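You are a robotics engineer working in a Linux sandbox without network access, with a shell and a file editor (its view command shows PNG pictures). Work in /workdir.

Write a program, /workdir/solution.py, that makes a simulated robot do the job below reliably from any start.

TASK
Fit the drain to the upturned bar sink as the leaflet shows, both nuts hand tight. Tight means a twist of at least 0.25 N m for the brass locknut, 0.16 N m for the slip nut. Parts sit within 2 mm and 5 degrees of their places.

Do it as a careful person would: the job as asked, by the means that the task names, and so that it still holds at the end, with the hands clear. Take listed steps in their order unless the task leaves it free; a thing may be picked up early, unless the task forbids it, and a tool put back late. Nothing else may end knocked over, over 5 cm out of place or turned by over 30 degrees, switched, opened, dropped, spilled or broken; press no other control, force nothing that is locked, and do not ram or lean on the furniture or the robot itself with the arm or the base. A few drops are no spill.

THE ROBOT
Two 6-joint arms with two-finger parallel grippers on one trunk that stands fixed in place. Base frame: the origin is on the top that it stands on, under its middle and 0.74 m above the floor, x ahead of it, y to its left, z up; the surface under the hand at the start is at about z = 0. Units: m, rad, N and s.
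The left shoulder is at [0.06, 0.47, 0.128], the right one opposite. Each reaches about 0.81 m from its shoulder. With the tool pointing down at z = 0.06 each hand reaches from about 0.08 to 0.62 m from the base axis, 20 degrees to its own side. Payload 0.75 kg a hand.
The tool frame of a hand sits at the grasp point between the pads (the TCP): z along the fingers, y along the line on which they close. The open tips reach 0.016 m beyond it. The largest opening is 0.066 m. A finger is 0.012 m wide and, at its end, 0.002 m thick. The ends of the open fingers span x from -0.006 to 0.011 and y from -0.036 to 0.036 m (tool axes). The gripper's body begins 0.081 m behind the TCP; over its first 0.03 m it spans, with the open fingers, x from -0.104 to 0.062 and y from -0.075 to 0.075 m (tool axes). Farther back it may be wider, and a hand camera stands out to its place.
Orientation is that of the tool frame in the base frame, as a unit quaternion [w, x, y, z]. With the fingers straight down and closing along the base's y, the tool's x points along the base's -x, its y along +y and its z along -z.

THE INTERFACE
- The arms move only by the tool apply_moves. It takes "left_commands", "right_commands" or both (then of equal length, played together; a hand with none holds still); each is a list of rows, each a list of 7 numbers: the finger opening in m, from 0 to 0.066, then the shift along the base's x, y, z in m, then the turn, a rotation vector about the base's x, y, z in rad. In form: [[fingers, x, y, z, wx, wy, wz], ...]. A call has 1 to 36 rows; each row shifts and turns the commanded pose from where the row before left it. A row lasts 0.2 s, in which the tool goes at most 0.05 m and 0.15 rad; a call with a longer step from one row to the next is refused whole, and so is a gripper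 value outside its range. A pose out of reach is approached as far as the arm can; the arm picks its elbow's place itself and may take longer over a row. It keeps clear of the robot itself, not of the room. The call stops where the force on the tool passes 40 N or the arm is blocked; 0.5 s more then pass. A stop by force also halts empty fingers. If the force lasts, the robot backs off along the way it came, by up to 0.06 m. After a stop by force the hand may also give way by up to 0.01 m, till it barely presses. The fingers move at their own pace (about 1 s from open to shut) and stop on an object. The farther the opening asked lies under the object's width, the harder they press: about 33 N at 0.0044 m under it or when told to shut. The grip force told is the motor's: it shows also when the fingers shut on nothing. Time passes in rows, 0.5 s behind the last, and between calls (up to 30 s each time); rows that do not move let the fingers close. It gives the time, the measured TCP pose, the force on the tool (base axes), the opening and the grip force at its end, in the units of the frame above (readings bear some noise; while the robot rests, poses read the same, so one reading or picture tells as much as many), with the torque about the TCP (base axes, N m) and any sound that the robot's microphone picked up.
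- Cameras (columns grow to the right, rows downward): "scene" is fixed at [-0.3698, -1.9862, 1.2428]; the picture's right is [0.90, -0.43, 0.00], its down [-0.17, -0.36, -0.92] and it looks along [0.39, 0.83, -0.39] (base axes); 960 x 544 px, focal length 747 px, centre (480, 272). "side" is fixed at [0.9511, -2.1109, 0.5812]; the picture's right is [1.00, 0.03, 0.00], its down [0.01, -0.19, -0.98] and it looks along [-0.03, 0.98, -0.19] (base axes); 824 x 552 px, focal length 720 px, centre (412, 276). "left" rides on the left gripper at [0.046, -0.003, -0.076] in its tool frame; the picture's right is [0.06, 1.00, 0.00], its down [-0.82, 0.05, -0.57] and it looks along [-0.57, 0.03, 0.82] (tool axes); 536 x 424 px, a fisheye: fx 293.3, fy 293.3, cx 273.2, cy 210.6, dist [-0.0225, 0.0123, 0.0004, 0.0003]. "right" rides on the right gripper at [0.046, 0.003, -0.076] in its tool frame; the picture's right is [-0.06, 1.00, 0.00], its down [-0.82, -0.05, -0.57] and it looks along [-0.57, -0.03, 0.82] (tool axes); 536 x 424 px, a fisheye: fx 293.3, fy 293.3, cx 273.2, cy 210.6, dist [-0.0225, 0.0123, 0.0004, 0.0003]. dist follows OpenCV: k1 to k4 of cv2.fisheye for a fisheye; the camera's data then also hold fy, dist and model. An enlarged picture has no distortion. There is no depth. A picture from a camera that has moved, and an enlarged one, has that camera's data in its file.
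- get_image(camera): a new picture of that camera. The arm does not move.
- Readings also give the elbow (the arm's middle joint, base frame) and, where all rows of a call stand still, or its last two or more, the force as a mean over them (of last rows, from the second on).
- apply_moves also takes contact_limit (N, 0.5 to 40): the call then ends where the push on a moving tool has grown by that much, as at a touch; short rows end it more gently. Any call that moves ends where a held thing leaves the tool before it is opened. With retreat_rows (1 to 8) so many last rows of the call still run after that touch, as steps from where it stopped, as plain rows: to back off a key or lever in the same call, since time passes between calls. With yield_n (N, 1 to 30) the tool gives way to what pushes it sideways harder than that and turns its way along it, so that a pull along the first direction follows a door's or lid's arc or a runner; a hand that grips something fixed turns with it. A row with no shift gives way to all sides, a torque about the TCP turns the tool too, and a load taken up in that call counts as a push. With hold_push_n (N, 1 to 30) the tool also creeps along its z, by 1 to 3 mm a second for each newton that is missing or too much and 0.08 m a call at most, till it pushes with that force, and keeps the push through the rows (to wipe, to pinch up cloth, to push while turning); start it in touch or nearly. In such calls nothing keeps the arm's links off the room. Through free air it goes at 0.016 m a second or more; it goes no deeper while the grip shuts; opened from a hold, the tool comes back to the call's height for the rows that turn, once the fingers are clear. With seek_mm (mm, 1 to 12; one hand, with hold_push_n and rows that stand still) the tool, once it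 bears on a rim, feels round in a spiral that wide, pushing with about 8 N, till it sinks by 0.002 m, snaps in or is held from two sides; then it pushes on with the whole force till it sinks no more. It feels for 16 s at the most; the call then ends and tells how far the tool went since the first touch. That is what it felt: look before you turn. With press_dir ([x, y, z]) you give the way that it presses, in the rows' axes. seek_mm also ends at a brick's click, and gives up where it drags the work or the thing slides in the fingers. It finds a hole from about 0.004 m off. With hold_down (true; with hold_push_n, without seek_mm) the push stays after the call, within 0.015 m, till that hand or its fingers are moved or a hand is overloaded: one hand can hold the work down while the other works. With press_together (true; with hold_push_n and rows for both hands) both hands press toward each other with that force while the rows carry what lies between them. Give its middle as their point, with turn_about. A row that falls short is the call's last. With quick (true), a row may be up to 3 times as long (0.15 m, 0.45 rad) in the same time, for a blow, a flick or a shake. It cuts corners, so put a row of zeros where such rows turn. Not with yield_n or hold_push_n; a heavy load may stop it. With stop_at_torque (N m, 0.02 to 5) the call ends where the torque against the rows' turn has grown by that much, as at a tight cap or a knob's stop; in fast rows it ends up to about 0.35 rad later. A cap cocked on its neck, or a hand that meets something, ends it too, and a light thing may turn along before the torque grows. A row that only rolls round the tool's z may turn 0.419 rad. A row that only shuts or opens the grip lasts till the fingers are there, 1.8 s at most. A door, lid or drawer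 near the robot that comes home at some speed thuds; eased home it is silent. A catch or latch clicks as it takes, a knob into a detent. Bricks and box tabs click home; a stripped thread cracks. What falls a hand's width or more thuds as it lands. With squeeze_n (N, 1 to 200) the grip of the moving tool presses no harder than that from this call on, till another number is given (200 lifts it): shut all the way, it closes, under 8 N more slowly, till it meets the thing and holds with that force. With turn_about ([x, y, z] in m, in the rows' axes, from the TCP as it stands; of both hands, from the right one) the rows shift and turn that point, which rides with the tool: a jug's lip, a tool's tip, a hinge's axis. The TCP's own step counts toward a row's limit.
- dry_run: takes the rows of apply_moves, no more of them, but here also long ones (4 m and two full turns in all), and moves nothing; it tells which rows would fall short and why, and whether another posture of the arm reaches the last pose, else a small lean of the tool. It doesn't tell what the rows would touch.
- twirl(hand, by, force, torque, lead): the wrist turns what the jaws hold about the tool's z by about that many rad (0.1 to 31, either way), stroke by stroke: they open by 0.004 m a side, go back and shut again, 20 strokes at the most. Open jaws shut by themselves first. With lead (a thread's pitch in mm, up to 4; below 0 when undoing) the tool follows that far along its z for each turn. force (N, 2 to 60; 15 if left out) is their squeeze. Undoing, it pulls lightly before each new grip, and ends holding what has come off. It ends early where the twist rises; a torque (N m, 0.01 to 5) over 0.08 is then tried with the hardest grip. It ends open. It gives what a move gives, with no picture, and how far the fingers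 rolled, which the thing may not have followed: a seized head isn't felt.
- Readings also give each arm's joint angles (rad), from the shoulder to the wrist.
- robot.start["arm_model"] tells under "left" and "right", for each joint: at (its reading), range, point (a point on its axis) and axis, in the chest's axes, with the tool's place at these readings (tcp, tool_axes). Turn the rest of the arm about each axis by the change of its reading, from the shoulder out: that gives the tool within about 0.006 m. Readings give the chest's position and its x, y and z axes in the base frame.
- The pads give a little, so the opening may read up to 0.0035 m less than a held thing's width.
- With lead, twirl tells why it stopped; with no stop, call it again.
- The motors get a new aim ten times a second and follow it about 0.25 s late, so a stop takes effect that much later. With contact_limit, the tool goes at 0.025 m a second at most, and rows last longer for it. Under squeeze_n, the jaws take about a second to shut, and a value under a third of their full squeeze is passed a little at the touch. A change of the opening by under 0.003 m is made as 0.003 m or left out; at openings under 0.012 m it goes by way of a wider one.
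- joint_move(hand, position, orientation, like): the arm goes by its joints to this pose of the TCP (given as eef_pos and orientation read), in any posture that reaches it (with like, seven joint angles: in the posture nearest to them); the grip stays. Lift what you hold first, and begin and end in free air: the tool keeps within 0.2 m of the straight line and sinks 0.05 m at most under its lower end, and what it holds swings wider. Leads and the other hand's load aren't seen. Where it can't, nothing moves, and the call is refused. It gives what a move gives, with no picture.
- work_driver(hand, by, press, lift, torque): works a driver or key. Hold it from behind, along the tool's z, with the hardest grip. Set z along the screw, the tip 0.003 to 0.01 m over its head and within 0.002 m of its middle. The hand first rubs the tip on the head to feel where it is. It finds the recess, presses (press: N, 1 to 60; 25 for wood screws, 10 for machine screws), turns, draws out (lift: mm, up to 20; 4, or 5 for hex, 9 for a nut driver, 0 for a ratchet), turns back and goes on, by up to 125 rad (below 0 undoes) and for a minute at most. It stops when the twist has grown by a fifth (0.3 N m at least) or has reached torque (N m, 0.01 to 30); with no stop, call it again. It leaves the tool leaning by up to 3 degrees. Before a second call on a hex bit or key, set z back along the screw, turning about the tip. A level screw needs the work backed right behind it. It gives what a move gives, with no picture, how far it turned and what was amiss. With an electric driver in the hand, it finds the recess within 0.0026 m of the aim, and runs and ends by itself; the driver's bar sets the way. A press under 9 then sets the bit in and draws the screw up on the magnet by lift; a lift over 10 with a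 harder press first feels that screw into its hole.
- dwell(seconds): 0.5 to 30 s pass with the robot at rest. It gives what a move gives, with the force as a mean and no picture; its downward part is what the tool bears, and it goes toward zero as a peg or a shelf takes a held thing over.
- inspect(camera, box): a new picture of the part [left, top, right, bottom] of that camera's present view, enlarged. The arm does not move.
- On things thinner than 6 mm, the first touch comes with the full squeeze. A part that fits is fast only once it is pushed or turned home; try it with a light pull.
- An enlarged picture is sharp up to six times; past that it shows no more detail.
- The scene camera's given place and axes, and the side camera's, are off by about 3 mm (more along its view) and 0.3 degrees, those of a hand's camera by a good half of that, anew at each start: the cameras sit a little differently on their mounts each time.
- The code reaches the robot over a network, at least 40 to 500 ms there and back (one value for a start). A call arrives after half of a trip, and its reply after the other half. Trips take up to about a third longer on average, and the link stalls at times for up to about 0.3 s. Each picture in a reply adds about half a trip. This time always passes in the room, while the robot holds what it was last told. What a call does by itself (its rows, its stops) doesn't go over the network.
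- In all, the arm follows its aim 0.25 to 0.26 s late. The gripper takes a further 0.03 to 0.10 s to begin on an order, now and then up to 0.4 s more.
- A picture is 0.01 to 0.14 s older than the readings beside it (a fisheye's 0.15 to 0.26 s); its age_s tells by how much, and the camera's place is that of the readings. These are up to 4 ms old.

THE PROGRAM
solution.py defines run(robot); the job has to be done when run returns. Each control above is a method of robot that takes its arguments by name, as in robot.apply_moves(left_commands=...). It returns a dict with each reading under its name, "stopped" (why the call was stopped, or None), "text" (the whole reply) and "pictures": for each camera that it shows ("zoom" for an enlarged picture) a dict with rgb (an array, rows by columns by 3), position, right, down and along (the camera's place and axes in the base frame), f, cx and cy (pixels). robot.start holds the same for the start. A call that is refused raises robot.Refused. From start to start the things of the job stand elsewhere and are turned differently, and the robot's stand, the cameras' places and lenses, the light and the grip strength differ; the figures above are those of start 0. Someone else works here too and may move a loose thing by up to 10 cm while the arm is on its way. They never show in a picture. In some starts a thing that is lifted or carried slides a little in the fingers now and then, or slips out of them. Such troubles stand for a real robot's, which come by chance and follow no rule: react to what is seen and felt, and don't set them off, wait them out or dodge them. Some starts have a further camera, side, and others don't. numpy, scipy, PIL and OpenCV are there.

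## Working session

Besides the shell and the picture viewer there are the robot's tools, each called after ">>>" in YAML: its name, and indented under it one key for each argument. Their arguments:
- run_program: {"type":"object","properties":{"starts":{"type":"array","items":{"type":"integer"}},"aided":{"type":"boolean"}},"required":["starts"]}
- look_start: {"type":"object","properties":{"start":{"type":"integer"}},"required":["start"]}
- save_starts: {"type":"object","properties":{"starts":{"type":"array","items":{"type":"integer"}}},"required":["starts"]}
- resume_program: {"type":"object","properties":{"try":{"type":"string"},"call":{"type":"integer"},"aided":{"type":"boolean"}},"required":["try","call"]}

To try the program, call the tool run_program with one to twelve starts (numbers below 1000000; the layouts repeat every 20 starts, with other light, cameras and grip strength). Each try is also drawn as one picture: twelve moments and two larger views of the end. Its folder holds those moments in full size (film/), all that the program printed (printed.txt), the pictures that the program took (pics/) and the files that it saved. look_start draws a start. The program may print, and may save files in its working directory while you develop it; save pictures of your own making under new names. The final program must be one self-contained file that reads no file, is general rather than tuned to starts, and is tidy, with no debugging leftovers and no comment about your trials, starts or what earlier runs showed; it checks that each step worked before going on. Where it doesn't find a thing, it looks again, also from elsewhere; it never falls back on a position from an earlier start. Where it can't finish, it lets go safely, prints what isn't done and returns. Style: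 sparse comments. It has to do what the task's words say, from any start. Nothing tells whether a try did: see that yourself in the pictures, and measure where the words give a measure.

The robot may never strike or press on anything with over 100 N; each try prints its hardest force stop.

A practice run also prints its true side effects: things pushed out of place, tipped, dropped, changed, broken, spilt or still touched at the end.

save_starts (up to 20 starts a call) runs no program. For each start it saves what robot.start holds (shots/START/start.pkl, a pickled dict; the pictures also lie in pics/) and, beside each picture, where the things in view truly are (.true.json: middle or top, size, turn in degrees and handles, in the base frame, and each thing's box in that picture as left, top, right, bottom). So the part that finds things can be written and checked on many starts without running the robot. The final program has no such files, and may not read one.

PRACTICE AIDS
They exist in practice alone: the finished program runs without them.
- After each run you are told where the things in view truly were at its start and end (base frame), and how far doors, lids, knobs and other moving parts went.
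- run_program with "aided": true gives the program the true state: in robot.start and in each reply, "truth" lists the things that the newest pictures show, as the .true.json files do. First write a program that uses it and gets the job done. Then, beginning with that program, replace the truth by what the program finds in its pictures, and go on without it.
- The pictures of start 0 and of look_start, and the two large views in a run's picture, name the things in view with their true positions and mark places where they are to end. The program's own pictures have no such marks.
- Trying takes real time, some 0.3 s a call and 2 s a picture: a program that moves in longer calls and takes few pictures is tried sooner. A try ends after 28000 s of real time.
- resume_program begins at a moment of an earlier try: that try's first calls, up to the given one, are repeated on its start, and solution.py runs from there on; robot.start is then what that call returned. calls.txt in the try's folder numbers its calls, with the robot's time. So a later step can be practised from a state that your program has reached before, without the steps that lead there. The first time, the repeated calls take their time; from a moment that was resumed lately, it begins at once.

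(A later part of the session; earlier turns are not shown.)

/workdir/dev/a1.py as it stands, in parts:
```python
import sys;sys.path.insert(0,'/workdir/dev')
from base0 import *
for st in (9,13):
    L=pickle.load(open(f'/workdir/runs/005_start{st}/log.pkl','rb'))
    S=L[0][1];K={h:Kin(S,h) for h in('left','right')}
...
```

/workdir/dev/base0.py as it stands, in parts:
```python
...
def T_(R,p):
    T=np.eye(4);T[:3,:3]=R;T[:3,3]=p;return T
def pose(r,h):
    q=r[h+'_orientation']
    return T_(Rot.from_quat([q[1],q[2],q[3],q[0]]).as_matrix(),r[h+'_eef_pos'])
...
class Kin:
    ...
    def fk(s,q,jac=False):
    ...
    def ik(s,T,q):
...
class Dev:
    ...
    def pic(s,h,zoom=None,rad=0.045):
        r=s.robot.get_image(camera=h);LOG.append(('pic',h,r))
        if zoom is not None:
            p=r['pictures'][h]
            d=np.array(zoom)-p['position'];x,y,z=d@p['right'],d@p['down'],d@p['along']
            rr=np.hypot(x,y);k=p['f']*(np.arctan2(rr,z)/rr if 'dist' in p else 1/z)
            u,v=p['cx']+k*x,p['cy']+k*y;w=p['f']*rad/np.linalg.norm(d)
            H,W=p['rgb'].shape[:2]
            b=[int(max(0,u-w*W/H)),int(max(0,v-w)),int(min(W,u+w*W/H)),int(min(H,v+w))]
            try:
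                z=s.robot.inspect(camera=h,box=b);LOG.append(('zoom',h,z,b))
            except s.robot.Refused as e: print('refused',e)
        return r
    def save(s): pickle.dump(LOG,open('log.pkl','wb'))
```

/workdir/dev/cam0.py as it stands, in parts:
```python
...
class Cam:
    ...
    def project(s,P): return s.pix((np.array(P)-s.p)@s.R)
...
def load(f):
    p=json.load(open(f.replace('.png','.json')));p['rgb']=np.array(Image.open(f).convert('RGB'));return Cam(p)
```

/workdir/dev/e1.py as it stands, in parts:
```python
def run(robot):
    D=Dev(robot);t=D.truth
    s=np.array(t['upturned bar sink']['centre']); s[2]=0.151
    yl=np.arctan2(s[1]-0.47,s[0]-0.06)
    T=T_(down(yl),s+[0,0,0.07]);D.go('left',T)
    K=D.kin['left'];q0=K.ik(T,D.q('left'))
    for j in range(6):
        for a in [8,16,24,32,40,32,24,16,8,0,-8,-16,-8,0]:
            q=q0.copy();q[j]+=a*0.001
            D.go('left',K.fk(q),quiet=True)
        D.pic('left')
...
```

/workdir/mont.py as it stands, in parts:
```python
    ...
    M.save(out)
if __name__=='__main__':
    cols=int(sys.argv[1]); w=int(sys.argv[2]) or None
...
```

View /workdir/pics/m.png

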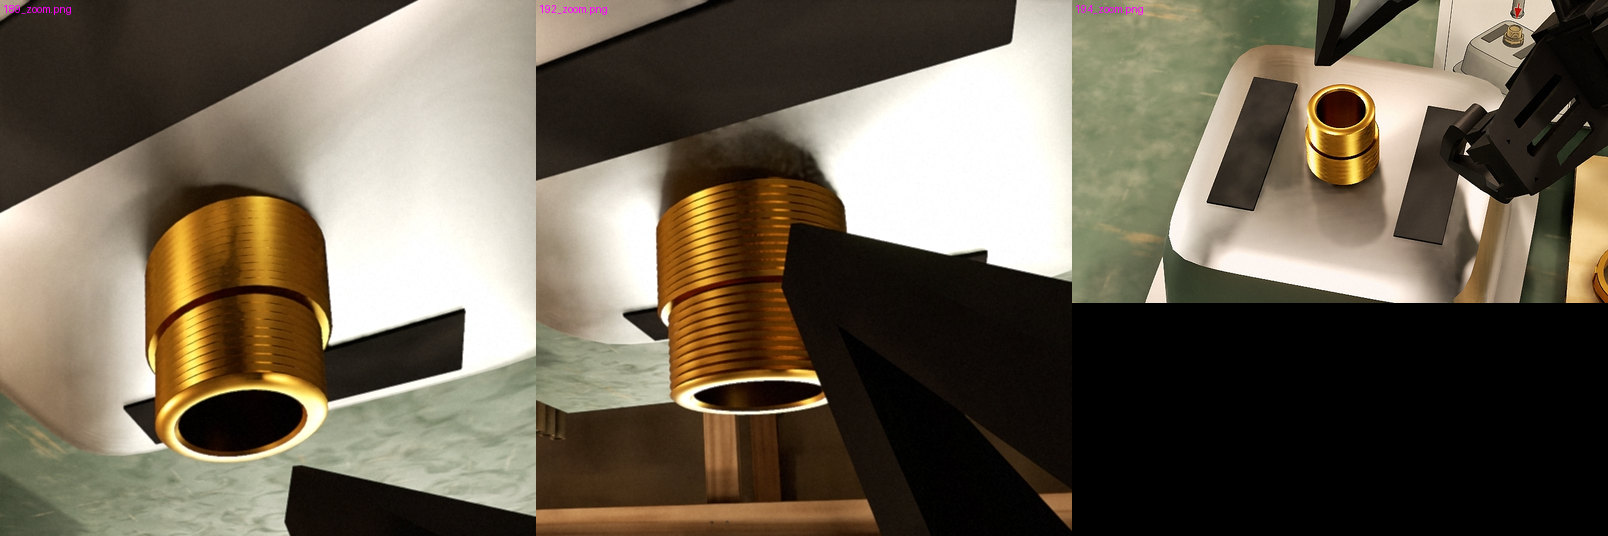

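```bash
cd /workdir; cat > dev/a2.py <<'E'
import sys;sys.path.insert(0,'/workdir/dev')
from base0 import *
from cam0 import *
from scipy.optimize import least_squares
def sample(img,uv):
    sh=uv.shape[:-1]
    m=uv.reshape(-1,1,2).astype(np.float32)-0.5
    out=np.concatenate([cv2.remap(img,m[i:i+30000],None,cv2.INTER_LINEAR,borderMode=cv2.BORDER_REPLICATE) for i in range(0,len(m),30000)])
    return out.reshape(*sh,*img.shape[2:])
def tf(T,P): return P@T[:3,:3].T+T[:3,3]
def upd(T,x): return T_(Rot.from_rotvec(x[3:6]).as_matrix()@T[:3,:3],T[:3,3]+x[:3])
def sink_model(eye,g):
    P=[];N=[];K=[]
    for sy in(1,-1):
        for t in np.linspace(-.051,.051,30):
            P+=[[t,sy*g['yi'],0],[t,sy*g['yo'],0]];N+=[[0,-sy,0],[0,sy,0]];K+=[0,1]
        for t in np.linspace(.048,.072,10):
            P+=[[g['xl'],sy*t,0],[-g['xl'],sy*t,0]];N+=[[1,0,0],[-1,0,0]];K+=[2,2]
    P=np.array(P,float);N=np.array(N,float)
    P[:,2]=np.where(((eye-P)*N).sum(1)>0,g['zp']-g['th'],g['zp'])
    a=np.linspace(0,2*np.pi,60,endpoint=False);c=np.c_[np.cos(a),np.sin(a),0*a]
    near=(c@eye>0.0)
    B=c*np.where(near,g['rb'],g['rb2'])[:,None];B[:,2]=np.where(near,0,g['zb2'])
    return np.r_[P,B],np.r_[N,c],np.r_[K,np.where(near,3,4)]
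G=dict(yi=.045,yo=.075,xl=.055,zp=-.0475,th=.0015,rb=.016,rb2=.015,zb2=-.001)
def edges(c,feat,T,P,N,w):
    Tn=np.cross(N,[0,0,1])
    uv=c.project(tf(T,P));t=c.project(tf(T,P+1e-4*Tn))-uv;t/=np.linalg.norm(t,axis=1)[:,None]
    n=np.c_[t[:,1],-t[:,0]];n*=np.sign(((c.project(tf(T,P+1e-4*N))-uv)*n).sum(1))[:,None]
    s=np.arange(-w,w+.01,.5)
    pr=sample(feat,uv[:,None]+s[None,:,None]*n[:,None])
    gr=pr[:,2:]-pr[:,:-2];k=gr[:,1:-1].argmax(1)+1;i=np.arange(len(P))
    a,b,d=gr[i,k-1],gr[i,k],gr[i,k+1]
    off=s[k+1]+.5*np.clip(.5*(a-d)/np.minimum(a-2*b+d,-1e-9),-1,1)
    H,W=feat.shape
    ok=(b>0.04)&(uv[:,0]>3)&(uv[:,0]<W-3)&(uv[:,1]>3)&(uv[:,1]<H-3)
    return uv+off[:,None]*n,n,ok
def fit_sink(c,T,g=G,sched=(20,12,8,5,3,3)):
    f=cv2.GaussianBlur(np.sqrt(c.rgb.astype(np.float32).mean(2)/255),(0,0),.7)
    for w in sched:
        eye=tf(np.linalg.inv(T),c.p)
        P,N,K=sink_model(eye,g)
        e,n,ok=edges(c,f,T,P,N,w)
        ok&=K!=4
        r=least_squares(lambda x:((c.project(tf(upd(T,x),P[ok]))-e[ok])*n[ok]).sum(1),np.zeros(6),loss='cauchy',f_scale=w/6,x_scale=[1e-3]*3+[1e-2]*3)
        T=upd(T,r.x)
    return T,(P,N,K,e,n,ok),r.fun
def coarse(c,T):
    f=cv2.GaussianBlur(np.sqrt(c.rgb.astype(np.float32).mean(2)/255),(0,0),2)
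    P,N,K=sink_model(tf(np.linalg.inv(T),c.p),G);P=P[::2];N=N[::2]
    best=(-1e9,)
    for yaw in np.radians(np.arange(-8,9,2)):
      for dz in(-.008,0,.008):
        Ty=upd(T,[0,0,dz,0,0,yaw])
        d=np.array([[x,y,0] for x in np.arange(-.02,.021,.002) for y in np.arange(-.02,.021,.002)])
        s=(sample(f,c.project(tf(Ty,P+.003*N)[None]+d[:,None]))-sample(f,c.project(tf(Ty,P-.003*N)[None]+d[:,None]))).mean(1)
        if s.max()>best[0]:best=(s.max(),upd(Ty,[*d[s.argmax()],0,0,0]))
    return best[1]
if __name__=='__main__':
  for st in (9,13):
    L=pickle.load(open(f'/workdir/runs/005_start{st}/log.pkl','rb'))
    S=L[0][1];s=np.array([t for t in S['truth'] if 'bar sink' in t['name']][0]['centre']);s[2]=.151
    T0=T_(np.eye(3),s);ims=[];obs=[]
    for e in L:
        if e[0]=='pic' and e[1]=='left':
            c=Cam(e[2]['pictures']['left']);M=pose(e[2],'left')
            T,o,res=fit_sink(c,coarse(c,T0),sched=(10,8,5,3,3))
            true=T0@np.linalg.inv(T)@M
            print(np.array(e[2]['left_joint angles'])[J].round(2),'dp',((true-M)[:3,3]*1000).round(1),'rot base',np.degrees(Rot.from_matrix(true[:3,:3]@M[:3,:3].T).as_rotvec()).round(2),'tool',np.degrees(Rot.from_matrix(M[:3,:3].T@true[:3,:3]).as_rotvec()).round(2),(abs(res)<.7).sum(),np.median(abs(res)).round(2))
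            obs.append((c,T,o))
    pickle.dump(obs,open(f'/tmp/obs{st}.pkl','wb'))
    keys=['yi','xl','zp','th','rb']
    def fun(x):
        g=dict(G);g.update({k:G[k]+v for k,v in zip(keys,x)});out=[]
        for i,(c,T,(P,N,K,e,n,ok)) in enumerate(obs):
            P,_,_=sink_model(tf(np.linalg.inv(T),c.p),g)
            out.append(((c.project(tf(upd(T,x[5+6*i:11+6*i]),P[ok]))-e[ok])*n[ok]).sum(1))
        return np.concatenate(out)
    r=least_squares(fun,np.zeros(5+6*len(obs)),loss='cauchy',f_scale=.3,x_scale=1e-3,max_nfev=25)
    print({k:round(G[k]+v,5) for k,v in zip(keys,r.x)},np.median(abs(r.fun)))
E
python3 dev/a2.py
```

```text
Traceback (most recent call last):
  File "/workdir/dev/a2.py", line 66, in <module>
    c=Cam(e[2]['pictures']['left']);M=pose(e[2],'left')
                                      ~~~~^^^^^^^^^^^^^
  File "/workdir/dev/base0.py", line 9, in pose
    q=r[h+'_orientation']
      ~^^^^^^^^^^^^^^^^^^
KeyError: 'left_orientation'
```

```bash
cd /workdir; python3 - <<'E'
import re
s=open('dev/a2.py').read()
s=s.replace("""    for e in L:
        if e[0]=='pic'""","""    for e in L:
        if e[0]=='move':last=e[3]
        if e[0]=='pic'""").replace("M=pose(e[2],'left')","M=pose(last,'left')").replace("e[2]['left_joint angles']","last['left_joint angles']")
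open('dev/a2.py','w').write(s)
E
python3 dev/a2.py; python3 - <<'E'
import sys;sys.path.insert(0,'/workdir/dev')
from base0 import *
from cam0 import *
L=pickle.load(open(f'/workdir/runs/005_start9/log.pkl','rb'))
print([ (e[2]['text'],list(e[2])) for e in L if e[0]=='pic'][0])
for i in (0,1,2,9):
  S=pickle.load(open(f'/workdir/shots/{i}/start.pkl','rb'))
  for h in ('left','right'):
    M=np.linalg.inv(pose(S,h))@Cam(S['pictures'][h]).T
    print(i,h,M[:3,3],np.degrees(Rot.from_matrix(M[:3,:3]).as_euler('xyz')),S['pictures'][h]['cx'],S['pictures'][h]['dist'])
E
```

```text
[ 1.04  0.07  1.5   0.    1.56 -0.  ] dp [-1.1 -4.  -0.4] rot base [-0.52  0.16 -1.45] tool [ 0.4  -0.37  1.44] 140 0.3
[ 1.04  0.08  1.5   0.    1.56 -0.  ] dp [-2.  -3.5 -0.6] rot base [-0.74 -0.56 -0.95] tool [-0.12 -0.92  0.95] 141 0.3
[ 1.04  0.08  1.5  -0.    1.56 -0.  ] dp [-1.1 -4.  -0.5] rot base [-0.53  0.17 -1.42] tool [ 0.42 -0.38  1.42] 133 0.3
[ 1.04  0.08  1.5  -0.    1.57 -0.  ] dp [-1.  -3.7 -0.5] rot base [-0.47  0.12 -1.37] tool [ 0.33 -0.36  1.37] 144 0.31
[ 1.04  0.08  1.5   0.    1.57 -0.  ] dp [-1.8 -3.5 -0.5] rot base [-0.67 -0.52 -0.99] tool [-0.12 -0.85  0.99] 143 0.3
[ 1.04  0.08  1.5   0.    1.57 -0.  ] dp [-1.9 -3.6 -0.8] rot base [-0.68 -0.55 -0.94] tool [-0.14 -0.86  0.94] 144 0.3
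[1.04 0.08 1.62 0.   1.44 0.  ] dp [-1.8 -3.4 -0.3] rot base [-0.68 -0.62 -0.83] tool [-0.19 -0.9   0.83] 112 0.32
[1.04 0.08 1.33 0.   1.73 0.  ] dp [-2.9 -3.6 -2.1] rot base [-0.78 -0.72 -1.02] tool [-0.23 -1.03  1.02] 153 0.21
[ 1.04  0.08  1.51  0.02  1.56 -1.5 ] dp [-2.6 -3.2 -0.2] rot base [-0.98 -0.32 -0.67] tool [-0.98 -0.28  0.68] 148 0.26
[ 1.05  0.08  1.53 -0.01  1.55  1.51] dp [-0.4 -3.2 -1.4] rot base [-0.62  0.26 -0.76] tool [0.46 0.5  0.76] 147 0.14
[ 1.04  0.09  1.51 -0.    1.57  3.06] dp [-3.  -3.4 -1.2] rot base [-0.69 -0.02 -1.12] tool [-0.24  0.63  1.13] 131 0.14
[1.04 0.09 1.51 0.   1.57 3.06] dp [-2.8 -3.7 -1.4] rot base [-0.67 -0.02 -1.12] tool [-0.24  0.6   1.13] 131 0.18
[ 1.03 -0.18  1.99  0.01  0.99  3.05] dp [-2.5 -2.6  1.2] rot base [-0.7  -0.29 -0.92] tool [-0.36  0.77  0.84] 127 0.18
[ 1.02 -0.48  2.48  0.06  0.39  3.  ] dp [-1.6 -1.7  5.4] rot base [ 0.46  0.05 -0.67] tool [-0.35 -0.41  0.62] 105 0.34
[1.03 0.37 1.11 0.   2.08 3.06] dp [-2.8 -1.8  0.4] rot base [-2.49 -0.09 -1.18] tool [-0.44  2.23  1.56] 89 0.26
{'yi': np.float64(0.04482), 'xl': np.float64(0.05412), 'zp': np.float64(-0.0428), 'th': np.float64(0.00066), 'rb': np.float64(0.01569)} 0.15245595267086248
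[ 0.83  0.3   1.21  0.02  1.66 -0.01] dp [3.  6.5 0.9] rot base [2.82 2.65 1.19] tool [ 0.13  3.84 -1.26] 120 0.32
[ 0.84  0.29  1.21  0.02  1.66 -0.01] dp [ 2.2  8.2 -0. ] rot base [1.86 2.11 1.36] tool [ 0.36  2.77 -1.41] 134 0.3
[ 0.84  0.29  1.2   0.02  1.66 -0.01] dp [2.4 7.4 0.1] rot base [2.07 2.15 1.38] tool [ 0.24  2.94 -1.44] 132 0.31
[ 0.84  0.29  1.21  0.02  1.66 -0.01] dp [3.3 7.  0.5] rot base [2.59 2.81 1.02] tool [ 0.4   3.79 -1.08] 126 0.38
[ 0.84  0.29  1.2   0.02  1.65 -0.01] dp [2.8 6.9 0.4] rot base [2.55 2.71 1.06] tool [ 0.34  3.68 -1.12] 132 0.38
[ 0.84  0.29  1.21  0.02  1.66 -0.02] dp [2.5 7.3 0.2] rot base [2.26 2.26 1.43] tool [ 0.24  3.16 -1.49] 143 0.3
[ 0.83  0.29  1.34  0.02  1.53 -0.02] dp [2.6 7.  3.3] rot base [2.04 2.29 1.43] tool [ 0.39  3.02 -1.49] 111 0.41
[ 0.83  0.31  0.99  0.02  1.84 -0.01] dp [ 2.2  6.4 -1.4] rot base [2.42 2.18 1.29] tool [ 0.04  3.23 -1.35] 155 0.23
[ 0.84  0.32  1.2   0.02  1.67 -1.5 ] dp [4.2 7.  1.8] rot base [2.09 2.18 2.09] tool [ 3.   -0.1  -2.13] 124 0.28
[ 0.85  0.29  1.26 -0.01  1.61  1.5 ] dp [ 1.8  5.3 -0.1] rot base [2.12 2.49 1.21] tool [-3.21  0.7  -1.15] 142 0.2
[ 0.85  0.29  1.23 -0.02  1.66  3.06] dp [ 1.4  3.4 -0.4] rot base [2.3 2.  0.9] tool [-0.28 -3.06 -0.83] 128 0.17
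[ 0.85  0.29  1.22 -0.02  1.66  3.06] dp [ 2.   3.5 -0.2] rot base [2.23 2.05 1.16] tool [-0.36 -3.03 -1.09] 127 0.21
[ 0.84 -0.    1.79 -0.02  1.01  3.06] dp [ 3.4  4.7 -2. ] rot base [2.09 3.05 1.24] tool [-0.73 -3.56 -1.43] 126 0.35
[ 0.84 -0.28  2.31 -0.01  0.35  3.06] dp [ 5.6  3.  -2.7] rot base [3.03 4.6  1.23] tool [-0.65 -5.3  -1.83] 102 0.39
[ 0.85  0.59  0.73 -0.02  2.16  3.06] dp [1.2 5.9 3.4] rot base [1.79 1.45 0.77] tool [-0.32 -2.3  -0.72] 106 0.19
{'yi': np.float64(0.04462), 'xl': np.float64(0.05417), 'zp': np.float64(-0.04242), 'th': np.float64(0.00084), 'rb': np.float64(0.01545)} 0.13553884605730268
('taken', ['stopped', 'text', 'taken', 'truth', 'pictures'])
0 left [ 0.0452 -0.0034 -0.0749] [-35.0606  -0.0604  86.5525] 273.2 [-0.0225  0.0123  0.0004  0.0003]
0 right [ 0.0465  0.0032 -0.0761] [-35.0285   0.0208  93.4357] 273.2 [-0.0225  0.0123  0.0004  0.0003]
1 left [ 0.047  -0.0043 -0.075 ] [-35.2366   0.0411  86.5024] 273.2 [-0.0225  0.0123  0.0004  0.0003]
1 right [ 0.0458  0.0029 -0.0756] [-35.1255   0.1069  93.3267] 273.2 [-0.0225  0.0123  0.0004  0.0003]
2 left [ 0.0477 -0.0032 -0.075 ] [-35.0077   0.1493  86.5804] 273.2 [-0.0225  0.0123  0.0004  0.0003]
2 right [ 0.0461  0.0026 -0.0757] [-35.0415   0.0898  93.3932] 273.2 [-0.0225  0.0123  0.0004  0.0003]
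9 left [ 0.0478 -0.0035 -0.0748] [-35.1057   0.0811  86.5702] 273.2 [-0.0225  0.0123  0.0004  0.0003]
9 right [ 0.0462  0.0029 -0.0761] [-35.1746   0.0865  93.3821] 273.2 [-0.0225  0.0123  0.0004  0.0003]
```

```bash
cd /workdir; cat > dev/a3.py <<'E'
import sys;sys.path.insert(0,'/workdir/dev')
from base0 import *
from PIL import Image, ImageDraw
import cv2
W=np.full((900,1500,3),255,np.uint8)
for row,st in enumerate((9,13)):
    L=pickle.load(open(f'/workdir/runs/005_start{st}/log.pkl','rb'))
    S=L[0][1];K={h:Kin(S,h) for h in('left','right')}
    D={'left':[],'right':[]}
    for k,e in enumerate(L):
        if e[0]!='move':continue
        _,h,T,r=e
        if 'out of reach' in r['text'] or np.linalg.norm((pose(r,h)-T)[:3,3])>.03: continue
        q=np.array(r[h+'_joint angles'])[J]
        qc=K[h].ik(T,q)
        if abs(q-qc).max()>.1: continue
        F,Jm=K[h].fk(q,True)
        tau=Jm.T@np.r_[r[h+'_force'],r[h+'_wrist_torque']]
        D[h].append((q-qc,tau,q))
    for h in D:
        e=np.array([d[0] for d in D[h]]);tau=np.array([d[1] for d in D[h]])
        for j in range(6):
            p=np.polyfit(e[:,j],tau[:,j],1)
            print(st,h,j,'k %.1f off %.2f res %.3f'%(p[0],p[1],np.std(np.polyval(p,e[:,j])-tau[:,j])),'e range',(np.percentile(e[:,j],[2,98])*1000).round(),'tau range',np.percentile(tau[:,j],[2,98]).round(2))
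    if st==13:
        for e,t,q in D['right']: print(q.round(2),(e*1000).round(),t.round(2))
E
python3 dev/a3.py; python3 - <<'E'
import pickle,numpy as np
from PIL import Image
W=Image.new('RGB',(5*360,4*160))
for k,i in enumerate(range(10)):
  S=pickle.load(open(f'/workdir/shots/{i}/start.pkl','rb'))
  im=Image.fromarray(S['pictures']['left']['rgb'])
  W.paste(im.crop((160,135,205,175)).resize((180,160),Image.BICUBIC),(k%5*360,k//5*160))
  W.paste(im.crop((345,135,390,175)).resize((180,160),Image.BICUBIC),(k%5*360+180,k//5*160))
W.crop((0,0,1800,320)).save('/workdir/pics/m.png')
E
```

```text
9 left 0 k 21.2 off -0.03 res 0.223 e range [-6.  4.] tau range [-0.47  0.4 ]
9 left 1 k 40.5 off -0.08 res 0.585 e range [-11.  25.] tau range [-1.04  1.3 ]
9 left 2 k 151.4 off 0.23 res 1.146 e range [-8.  9.] tau range [-2.12  2.83]
9 left 3 k -2.8 off -0.01 res 0.123 e range [-7.  6.] tau range [-0.22  0.24]
9 left 4 k 34.4 off 0.08 res 0.646 e range [-8. 12.] tau range [-1.1   1.58]
9 left 5 k 0.5 off 0.00 res 0.025 e range [-6.  7.] tau range [-0.04  0.05]
9 right 0 k 25.1 off 0.13 res 0.278 e range [-9.  2.] tau range [-0.6   0.39]
9 right 1 k 8.3 off 0.12 res 1.011 e range [-28.  29.] tau range [-1.93  1.77]
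9 right 2 k 188.9 off -1.79 res 1.320 e range [-7. 30.] tau range [-3.19  3.54]
9 right 3 k -2.0 off 0.05 res 0.105 e range [ 9. 44.] tau range [-0.18  0.2 ]
9 right 4 k -111.2 off 0.07 res 1.035 e range [-16.  14.] tau range [-2.18  2.18]
9 right 5 k 0.6 off 0.01 res 0.027 e range [-47.   0.] tau range [-0.04  0.06]
13 left 0 k 16.5 off 0.18 res 0.237 e range [-16.  -6.] tau range [-0.44  0.46]
13 left 1 k -0.8 off 0.12 res 0.723 e range [-11.  25.] tau range [-1.08  1.72]
13 left 2 k 122.3 off 0.25 res 1.521 e range [-15.   2.] tau range [-3.23  2.64]
13 left 3 k 3.7 off -0.08 res 0.107 e range [15. 24.] tau range [-0.2   0.19]
13 left 4 k 15.8 off -0.80 res 1.033 e range [ 9. 24.] tau range [-2.33  1.28]
13 left 5 k 3.1 off 0.03 res 0.026 e range [-15.  -2.] tau range [-0.05  0.05]
13 right 0 k 1.6 off 0.02 res 0.233 e range [-11.  -4.] tau range [-0.45  0.45]
13 right 1 k 12.0 off 0.27 res 1.053 e range [-24.  27.] tau range [-1.7   2.06]
13 right 2 k 165.2 off -2.26 res 1.329 e range [-1. 39.] tau range [-2.93  3.49]
13 right 3 k 3.4 off -0.09 res 0.102 e range [11. 46.] tau range [-0.27  0.15]
13 right 4 k -96.3 off 0.45 res 0.891 e range [-21.  23.] tau range [-1.81  2.5 ]
13 right 5 k 0.8 off 0.01 res 0.024 e range [-52.  -2.] tau range [-0.06  0.04]
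[ 1.09  0.28  1.39  0.01  1.48 -0.  ] [ -7. -17.  24.  10.   2.  -2.] [-0.1   0.61  2.74 -0.14  2.    0.03]
[ 1.09  0.36  1.59  0.01  1.18 -0.01] [ -7. -19.   9.  12.   5. -11.] [-0.21 -1.59 -1.32 -0.16 -0.08 -0.02]
[ 1.1   0.17  2.05  0.03  0.46 -0.03] [ -5.  17.   6.  28.  15. -27.] [ 0.22  0.45 -2.56  0.06 -1.34  0.01]
[ 1.1   0.28  1.38  0.02  1.47 -0.01] [ -5. -16.  19.  16.  -7.  -6.] [-0.03  0.56  2.89  0.02  1.77  0.01]
[ 0.96  0.06  1.72  0.01  1.39 -0.01] [-3. 19. -1. 14.  5. -8.] [-0.03  0.38 -2.37 -0.   -1.64 -0.01]
[ 0.95  0.13  1.94  0.01  1.06 -0.02] [-12. -21.   8.  14.   5. -22.] [ 0.08 -0.71 -0.82  0.   -0.02  0.  ]
[ 0.96 -0.06  2.34  0.05  0.4  -0.06] [-10.   7.  -0.  47.  27. -57.] [ 0.09  0.58 -1.94  0.03 -0.99  0.01]
[ 0.96  0.02  1.75  0.01  1.38 -0.01] [ -9. -21.  25.  12.  -9.  -9.] [-0.57  0.53  2.75 -0.29  1.41  0.03]
[ 0.68  0.24  1.45  0.01  1.45 -0.02] [ -7. -23.  31.  12. -13. -15.] [-0.03  0.71  2.94 -0.06  1.65 -0.  ]
[ 0.68  0.32  1.64  0.01  1.18 -0.02] [ -7. -22.  11.  14.   0. -15.] [-0.26 -1.3  -0.94 -0.15  0.1  -0.02]
[ 0.68  0.13  2.08  0.04  0.47 -0.04] [ -9.  17.   3.  35.  15. -41.] [ 0.05  0.25 -2.3  -0.01 -1.16 -0.04]
[ 0.68  0.24  1.45  0.02  1.45 -0.01] [ -9. -19.  29.  16. -12. -13.] [ 0.11  0.67  2.95  0.02  1.77 -0.02]
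[ 0.92  0.51  1.04  0.01  1.6  -0.  ] [ -9. -20.  34.  14. -13.  -1.] [-0.31  1.09  3.3  -0.24  2.29  0.04]
[ 0.92  0.56  1.28  0.01  1.31 -0.01] [ -7. -17.  15.  14.  -0.  -6.] [ 0.21 -1.54 -0.93  0.05  0.17  0.03]
[ 0.92  0.34  1.81  0.03  0.54 -0.04] [ -7.  23.   9.  33.   9. -37.] [ 0.16  0.59 -2.4   0.   -1.35 -0.02]
[ 0.92  0.51  1.03  0.02  1.6  -0.01] [ -7. -16.  31.  16. -17. -11.] [-0.13  1.35  3.51 -0.04  2.41 -0.04]
[ 0.76  0.62  0.85  0.01  1.68 -0.01] [-5. -4.  6. 14.  4. -6.] [ 0.12  1.83  3.47  0.08  2.4  -0.02]
[ 0.76  0.62  0.9   0.01  1.64 -0.01] [-5.  5.  3. 14.  5. -6.] [ 0.29 -1.21 -1.97  0.19 -1.15  0.01]
[ 0.76  0.29  1.56  0.02  0.83 -0.02] [ -5.  29.  -2.  21.  15. -18.] [-0.3  -0.02 -3.07 -0.06 -1.94 -0.  ]
[ 0.76  0.6   0.88  0.02  1.66 -0.01] [ -6. -22.  43.  16. -24.  -6.] [ 0.05  1.25  3.37  0.01  2.57 -0.  ]
[ 0.76  0.04  1.88  0.02  0.67 -0.02] [ -6.  21.   2.  24.  18. -23.] [ 0.02 -0.01 -2.75 -0.03 -1.52 -0.04]
[ 0.75  0.1   2.03  0.04  0.4  -0.05] [ -8. -25.  10.  44.  13. -46.] [ 0.57 -1.79 -1.52  0.04 -0.32 -0.07]
[ 0.75 -0.    1.8   0.02  0.78 -0.03] [ -8.  16.  27.  24.  -8. -25.] [0.17 2.24 1.39 0.1  0.03 0.02]
```

View /workdir/pics/m.png

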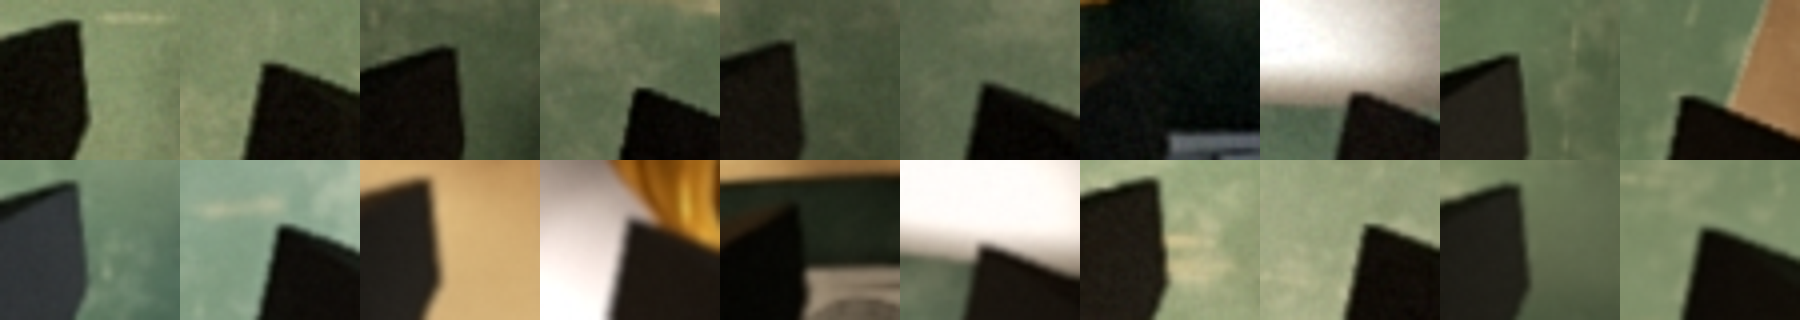

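```bash
cd /workdir
python3 - <<'E'
import sys;sys.path.insert(0,'/workdir/dev')
from base0 import *
from cam0 import *
# warp start pictures onto the inner-face planes of both fingers, average
out=[]
for side in (-1,1):
    acc=[]
    for i in range(20):
        S=pickle.load(open(f'/workdir/shots/{i}/start.pkl','rb'))
        for h in ('left','right'):
            c=Cam(S['pictures'][h]);M=pose(S,h);w=S[h+'_gripper_width']
            x,z=np.meshgrid(np.arange(-.03,.04,.0001),np.arange(-.06,.03,.0001))
            P=np.stack([x,0*x+side*w/2,z],-1)@M[:3,:3].T+M[:3,3]
            uv=(c.project(P)-.5).astype(np.float32)
            acc.append(cv2.remap(c.rgb,uv,None,cv2.INTER_LINEAR))
    a=np.array(acc,np.float32)
    m=(np.median(a,0)/255)**.5*255
    m=np.ascontiguousarray(m.astype(np.uint8))
    for k in range(0,700,100):cv2.line(m,(k,0),(k,900),(255,0,255),1);cv2.putText(m,str(k//10-30),(k+2,12),0,.4,(255,255,0))
    for k in range(0,900,100):cv2.line(m,(0,k),(700,k),(255,0,255),1);cv2.putText(m,str(k//10-60),(2,k+24),0,.4,(255,255,0))
    out.append(m)
Image.fromarray(np.hstack(out)).save('/workdir/pics/m.png')
E
```

```text
(no output)
```

View /workdir/pics/m.png

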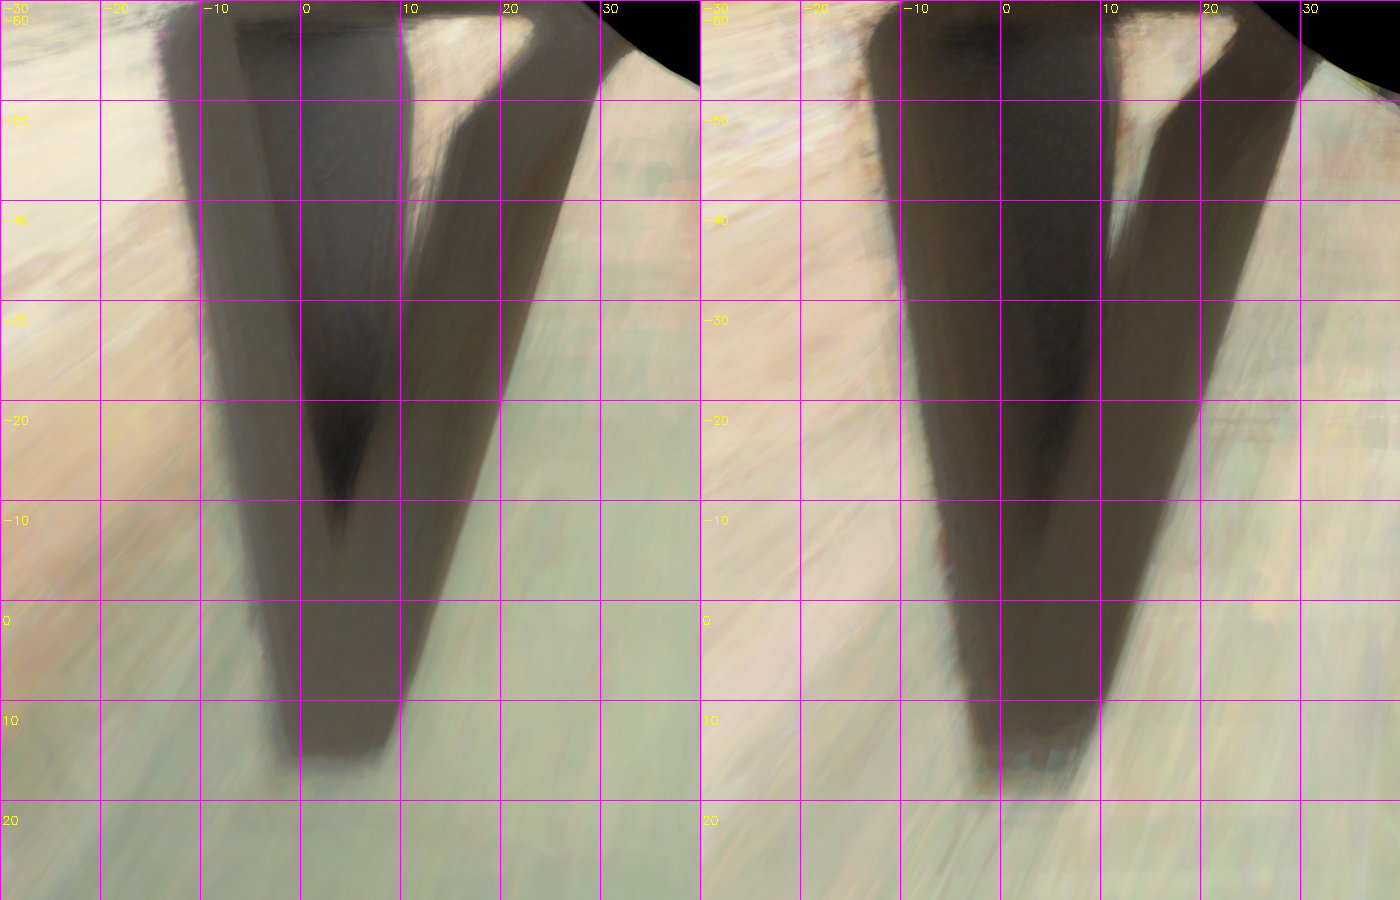

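```bash
cd /workdir
cat > dev/m_arm.py <<'E'
import cv2
import numpy as np
from scipy.spatial.transform import Rotation

UP = np.array([0.0, 0.0, 1.0])
OPEN = 0.066


def frame(R, p):
    T = np.eye(4)
    T[:3, :3], T[:3, 3] = R, p
    return T


def turn(v):
    return Rotation.from_rotvec(v).as_matrix()


def turn_of(R):
    return Rotation.from_matrix(R).as_rotvec()


def apply(T, P):
    return np.asarray(P) @ T[:3, :3].T + T[:3, 3]


def inverse(T):
    return frame(T[:3, :3].T, -T[:3, :3].T @ T[:3, 3])


def shifted(T, d):
    return frame(T[:3, :3], T[:3, 3] + d)


def unit(v):
    return v / (np.linalg.norm(v, axis=-1, keepdims=True) + 1e-12)


def angle(a, b):
    return np.arctan2(np.linalg.norm(np.cross(a, b)), a @ b)


def swing(a, b):
    """The shortest turn that takes direction a to direction b."""
    return turn(unit(np.cross(a, b)) * angle(a, b))


def pointing(yaw, lean=0.0):
    """Tool down with its camera looking toward yaw, the fingers leaning that way."""
    return turn(UP * yaw) @ turn([0, -lean, 0]) @ np.diag([-1.0, 1.0, -1.0])


class Failed(Exception):
    pass


class Arm:
    """One arm, driven in joint space so that each joint's friction lag can be cancelled."""

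    JOINTS = [0, 1, 3, 4, 5, 6]
    SLACK = np.array([0.007, 0.034, 0.015, 0.006, 0.008, 0.006])

    def __init__(self, robot, name):
        self.robot, self.name = robot, name
        start = robot.start
        model = start["arm_model"][name]
        chest = frame(np.array(start["chest axes"]).T, start["chest position"])
        self.zero = np.array(model["at"])[self.JOINTS]
        self.limits = np.array(model["range"])[self.JOINTS]
        self.axes = unit(np.array(model["axis"])[self.JOINTS]) @ chest[:3, :3].T
        self.points = apply(chest, np.array(model["point"])[self.JOINTS])
        self.home = chest @ frame(turn(turn_of(np.array(model["tool_axes"]).T)), model["tcp"])
        self.shoulder = self.points[1]
        self.opening = OPEN
        self.read(start)
        self.anchor()

    def read(self, reply):
        w, x, y, z = reply[self.name + "_orientation"]
        self.pose = frame(Rotation.from_quat([x, y, z, w]).as_matrix(), reply[self.name + "_eef_pos"])
        self.q = self.solve(self.pose, np.array(reply[self.name + "_joint angles"])[self.JOINTS])[0]
        self.width = reply[self.name + "_gripper_width"]
        self.grip = reply[self.name + "_finger_force"]
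        self.force = np.array(reply[self.name + "_force"])
        self.reply = reply

    def anchor(self):
        self.aim = self.q.copy()
        self.slack = self.SLACK / 2

    def forward(self, q):
        T, axes, points = np.eye(4), [], []
        for R, axis, point in zip(turn(self.axes * (q - self.zero)[:, None]), self.axes, self.points):
            axes.append(T[:3, :3] @ axis)
            points.append(apply(T, point))
            T = T @ frame(R, point - R @ point)
        T = T @ self.home
        axes = np.array(axes)
        return T, np.vstack([np.cross(axes, T[:3, 3] - points).T, axes.T])

    def solve(self, T, q):
        q = np.array(q, float)
        for _ in range(25):
            F, J = self.forward(q)
            e = np.r_[T[:3, 3] - F[:3, 3], turn_of(T[:3, :3] @ F[:3, :3].T)]
            if np.abs(e).max() < 1e-5:
                return q, True
            step = np.linalg.solve(J.T @ J + 1e-6 * np.eye(6), J.T @ e)
            q += step * min(1.0, 0.5 / np.abs(step).max())
        return q, False

    def posture(self, T):
        """Joint angles for a pose, elbow up and wrist unflipped; None where it is out of easy reach."""
        wrist = T[:3, 3] - 0.2 * T[:3, 2] - self.shoulder
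        if not 0.2 < np.linalg.norm(wrist) < 0.592:
            return None
        bearing = np.arctan2(wrist[1], wrist[0])
        q = np.array([bearing * np.sign(self.axes[0, 2]), 0.2, 1.4, 0.0, 1.4, 0.0])
        F, J = self.forward(q)
        x = F[:3, :3].T @ swing(T[:3, 2], F[:3, 2]) @ T[:3, 0]
        q[5] = np.arctan2(x[1], x[0]) * np.sign(J[3:, 5] @ F[:3, 2])
        q, ok = self.solve(T, q)
        q[5] = (q[5] + np.pi) % (2 * np.pi) - np.pi
        inside = (q > self.limits[:, 0] + 0.1).all() and (q < self.limits[:, 1] - 0.1).all()
        return q if ok and inside and q[4] > 0.2 and abs(q[3]) < 1.6 else None

    def bearing(self, p):
        return np.arctan2(p[1] - self.shoulder[1], p[0] - self.shoulder[0])

    def follow(self, path, **options):
        """Runs through joint angles, one set a row. Returns why it was stopped, if it was."""
        for first in range(0, len(path), 30):
            q, aim, slack, rows = self.q, self.aim, self.slack, []
            before = self.forward(aim)[0]
            anchor_q = q
            for goal in path[first:first + 30]:
                moved = goal - anchor_q
                new = np.where(moved > 0.0012, self.SLACK, np.where(moved < -0.0012, 0.0, slack))
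                anchor_q = np.where(np.abs(moved) > 0.0012, goal, anchor_q)
                aim, slack, q = aim + goal - q + new - slack, new, goal
                after = self.forward(aim)[0]
                shift, spin = after[:3, 3] - before[:3, 3], turn_of(after[:3, :3] @ before[:3, :3].T)
                parts = int(max(np.linalg.norm(shift) / 0.049, np.linalg.norm(spin) / 0.149)) + 1
                rows += [[self.opening, *(shift / parts), *(spin / parts)]] * parts
                before = after
            start = self.q
            reply = self.rows(rows, **options)
            if reply["stopped"] or "out of reach" in reply["text"]:
                self.anchor()
                return reply["stopped"] or "out of reach"
            moved = self.q - start
            wound = np.clip(self.slack + aim - self.aim - moved, 0.0, self.SLACK)
            self.slack = np.where(np.abs(moved) > 0.003, slack, wound)
            self.aim = aim
        return None

    def rows(self, rows, **options):
        rows = [[float(v) for v in row] for row in rows]
        self.read(self.robot.apply_moves(**{self.name + "_commands": rows}, **options))
        return self.reply

    def line(self, *goals, step=0.02, **options):
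        path, T, q = [], self.pose, self.q
        for goal in goals:
            shift, spin = goal[:3, 3] - T[:3, 3], turn_of(goal[:3, :3] @ T[:3, :3].T)
            count = int(max(np.linalg.norm(shift) / step, np.linalg.norm(spin) / 0.1)) + 1
            for t in np.arange(1, count + 1) / count:
                q, ok = self.solve(frame(turn(spin * t) @ T[:3, :3], T[:3, 3] + shift * t), q)
                if not ok:
                    raise Failed(f"the {self.name} arm cannot reach there")
                path.append(q)
            T = goal
        return self.follow(path, **options)

    def travel(self, goal, floor):
        """To a pose by way of the joints, keeping the tool at or over the given height in between."""
        end = self.posture(goal)
        if end is None:
            raise Failed(f"the {self.name} arm cannot reach there")
        marks = [self.q]
        for T, q in ((self.pose, self.q), (goal, end)):
            marks.append(self.raised(T, q, floor))
        marks.append(end)
        path = []
        for k, (a, b) in enumerate(zip(marks, marks[1:])):
            A, B = self.forward(a)[0], self.forward(b)[0]
            count = int(max(np.linalg.norm(B[:3, 3] - A[:3, 3]) / 0.025, np.abs(b - a).max() / 0.11) + 0.99)
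            for t in np.arange(1, count + 1) / max(count, 1):
                q = a + (b - a) * t
                T = self.forward(q)[0]
                T[:3, 3] = A[:3, 3] + (B[:3, 3] - A[:3, 3]) * t
                straight, ok = self.solve(T, q)
                path.append(straight if ok else q)
        return self.follow(path)

    def raised(self, T, q, floor):
        for z in np.arange(floor, T[2, 3], -0.01):
            higher = self.posture(shifted(T, UP * (z - T[2, 3])))
            if higher is not None:
                return self.solve(shifted(T, UP * (z - T[2, 3])), np.r_[higher[:5], q[5]])[0]
        return q

    def miss(self, goal):
        return np.linalg.norm(goal[:3, 3] - self.pose[:3, 3]) + 0.05 * np.linalg.norm(
            turn_of(goal[:3, :3] @ self.pose[:3, :3].T))

    def settle(self, goal, within=0.0012, tries=4):
        for _ in range(tries):
            if self.miss(goal) < within:
                break
            self.line(goal)

    def fingers(self, opening, **options):
        self.opening = opening
        self.rows([[opening, 0, 0, 0, 0, 0, 0]], **options)
E
cat > dev/d_log.py <<'E'


import pickle
np.set_printoptions(precision=4, suppress=True, linewidth=200)
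LOG = []
_follow = Arm.follow
def _logged(self, path, **o):
    q0, s0, a0 = self.q.copy(), self.slack.copy(), self.aim.copy()
    r = _follow(self, path, **o)
    if len(path): LOG.append(('follow', self.name, q0, s0, a0, np.array(path), self.q.copy(), self.aim.copy(), self.slack.copy(), self.pose.copy(), self.force.copy(), r))
    return r
Arm.follow = _logged
def save_log():
    pickle.dump(LOG, open('log.pkl', 'wb'))
def truth_of(reply):
    return {t['name'].split()[-1]: t for t in reply.get('truth', [])}
E
cat > dev/e2.py <<'E'


def run(robot):
    t = truth_of(robot.start)
    L, R = Arm(robot, 'left'), Arm(robot, 'right')
    LOG.append(('start', robot.start))
    def pic(arm, tag, at=None, rad=0.045):
        r = robot.get_image(camera=arm.name); p = r['pictures'][arm.name]; z = None
        t.update(truth_of(r))
        if at is not None:
            d = np.array(at) - p['position']; x, y, zz = d @ p['right'], d @ p['down'], d @ p['along']
            rr = np.hypot(x, y); k = p['f'] * np.arctan2(rr, zz) / rr
            u, v = p['cx'] + k * x, p['cy'] + k * y; w = p['f'] * rad / np.linalg.norm(d)
            z = robot.inspect(camera=arm.name, box=[int(max(0, u - w)), int(max(0, v - w)), int(u + w), int(v + w)])['pictures']['zoom']
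        LOG.append(('pic', arm.name, tag, p, z, arm.pose.copy(), arm.width, dict(t)))
    def go(arm, T, floor=None):
        s = arm.travel(T, floor) if floor else arm.line(T)
        e = [arm.miss(T)]
        for _ in range(3):
            if e[-1] < 0.0012: break
            arm.line(T); e.append(arm.miss(T))
        print(arm.name, (np.array(e) * 1000).round(1), s or '', end='; ')
    p = np.array([0.25, 0.17, 0.29])
    go(L, frame(pointing(L.bearing(p)), p), 0.29); pic(L, 'over')
    p = np.array([0.22, -0.2, 0.24])
    go(R, frame(pointing(R.bearing(p)), p), 0.29); pic(R, 'over')
    s = np.array(t['sink']['centre']); s[2] = 0.151
    for dz in (0.07, 0.03):
        go(L, frame(pointing(L.bearing(s), 0.1), s + [0, 0, dz])); pic(L, 'sink', s - [0, 0, 0.02], 0.07)
    p = np.array([0.25, 0.42, 0.25])
    go(L, frame(pointing(L.bearing(p)), p), 0.25)
    for n in ['gasket', 'washer', 'nut', 'locknut', 'tailpiece']:
        g = np.array(t[n]['centre']); g[2] = t[n]['foot_top_z'][1]
        yaw = 1.7 if n in ('nut', 'locknut') and g[0] > s[0] + 0.06 else R.bearing(g)
        T = frame(pointing(yaw), g + [0, 0, 0.045])
        if R.posture(T) is None: T = frame(pointing(R.bearing(g), 0.25), g + [0, 0, 0.045])
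        go(R, T, 0.16); pic(R, n, g - [0, 0, 0.005])
    save_log()
E
cat > dev/build.sh <<'E'
#!/bin/bash
# build.sh EXP : modules + dev logging + experiment -> solution.py
cd /workdir/dev; cat $(for m in m_arm m_see m_find m_job; do [ -f $m.py ] && echo $m.py; done) d_log.py $1.py > ../solution.py; python3 -m py_compile ../solution.py
E
chmod +x dev/build.sh; dev/build.sh e2
```

```text
(no output)
```

>>> run_program:
  starts: [0,5]
  aided: true

```text
start 0: the program ran to its end; ended at 52 s after 49 calls; force stops 0; side effects: none; picture: runs/006_start0/film.png
truly, at the start (base frame, m): drain gasket middle [0.285, -0.182, 0.023], turned -87.0 degrees; friction washer middle [0.289, -0.278, 0.022], turned -87.0 degrees; flanged tailpiece middle [0.46, -0.223, 0.058], turned -87.0 degrees; brass locknut middle [0.4, -0.145, 0.019], turned 95.0 degrees; slip nut middle [0.434, -0.305, 0.022], turned -133.0 degrees; drain parts board middle [0.37, -0.227, 0.01], turned -87.0 degrees; sink drain leaflet middle [0.628, -0.242, 0.133], turned -90.0 degrees
truly, at the end (base frame, m): drain gasket middle [0.285, -0.182, 0.023], turned -87.0 degrees; friction washer middle [0.289, -0.278, 0.022], turned -87.0 degrees; flanged tailpiece middle [0.46, -0.223, 0.058], turned -87.0 degrees; brass locknut middle [0.4, -0.145, 0.019], turned 95.0 degrees; slip nut middle [0.434, -0.305, 0.022], turned -133.0 degrees; drain parts board middle [0.37, -0.227, 0.01], turned -87.0 degrees; sink drain leaflet middle [0.628, -0.242, 0.133], turned -90.0 degrees; upturned bar sink middle [0.352, 0.04, 0.076], turned -90.0 degrees; rail with tacked veneer middle [0.88, -0.15, 0.163], turned -90.0 degrees
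left [5.1 4.  1.4 1. ] ; right [2. 1.] ; left [5.4 4.8 2.1 0.6] ; left [3.5 1. ] ; left [15.4  5.   1.2  2.3] ; right [3.3 2.2 1.2] ; right [4.1 2.1 0.9] ; right [5.  2.4 2.5 1.2] ; right [4.6 1.5 0.7] ; right [4.8 2.4 2.4 4. ] ;

start 5: the program ran to its end; ended at 61 s after 47 calls; force stops 0; side effects: none; picture: runs/006_start5/film.png
truly, at the start (base frame, m): drain gasket middle [0.126, -0.092, 0.023], turned -85.0 degrees; friction washer middle [0.135, -0.187, 0.022], turned -85.0 degrees; flanged tailpiece middle [0.303, -0.123, 0.058], turned -85.0 degrees; brass locknut middle [0.201, -0.069, 0.019], turned -4.0 degrees; slip nut middle [0.319, -0.229, 0.018], turned 13.0 degrees; sink drain leaflet middle [0.47, -0.151, 0.133], turned -89.0 degrees; screen panel middle [0.71, 0.37, 0.149], turned -90.0 degrees; drain parts board middle [0.213, -0.132, 0.01], turned -85.0 degrees; rough butcher block middle [0.77, -0.36, 0.155], turned -90.0 degrees; upturned bar sink middle [0.202, 0.14, 0.076], turned -90.0 degrees
truly, at the end (base frame, m): drain gasket middle [0.126, -0.092, 0.023], turned -85.0 degrees; friction washer middle [0.135, -0.187, 0.022], turned -85.0 degrees; flanged tailpiece middle [0.303, -0.123, 0.058], turned -85.0 degrees; brass locknut middle [0.201, -0.069, 0.019], turned -4.0 degrees; slip nut middle [0.319, -0.229, 0.018], turned 13.0 degrees; drain parts board middle [0.213, -0.132, 0.01], turned -85.0 degrees; sink drain leaflet middle [0.47, -0.151, 0.133], turned -89.0 degrees; upturned bar sink middle [0.202, 0.14, 0.076], turned -90.0 degrees; rail with tacked veneer middle [0.73, -0.05, 0.163], turned -90.0 degrees
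left [1.7 1.8 0.9] ; right [2.3 0.9] ; left [2.1 1.5 0.6] ; left [1.8 1. ] ; left [5.3 3.6 3.3 2.4] ; right [3.2 3.5 1.5 2.1] ; right [5.7 1.6 3.4 1.4] ; right [2.4 2.1 0.8] ; right [4.5 2.5 1.5 1.4] ; right [2.6 0.9] ;
```

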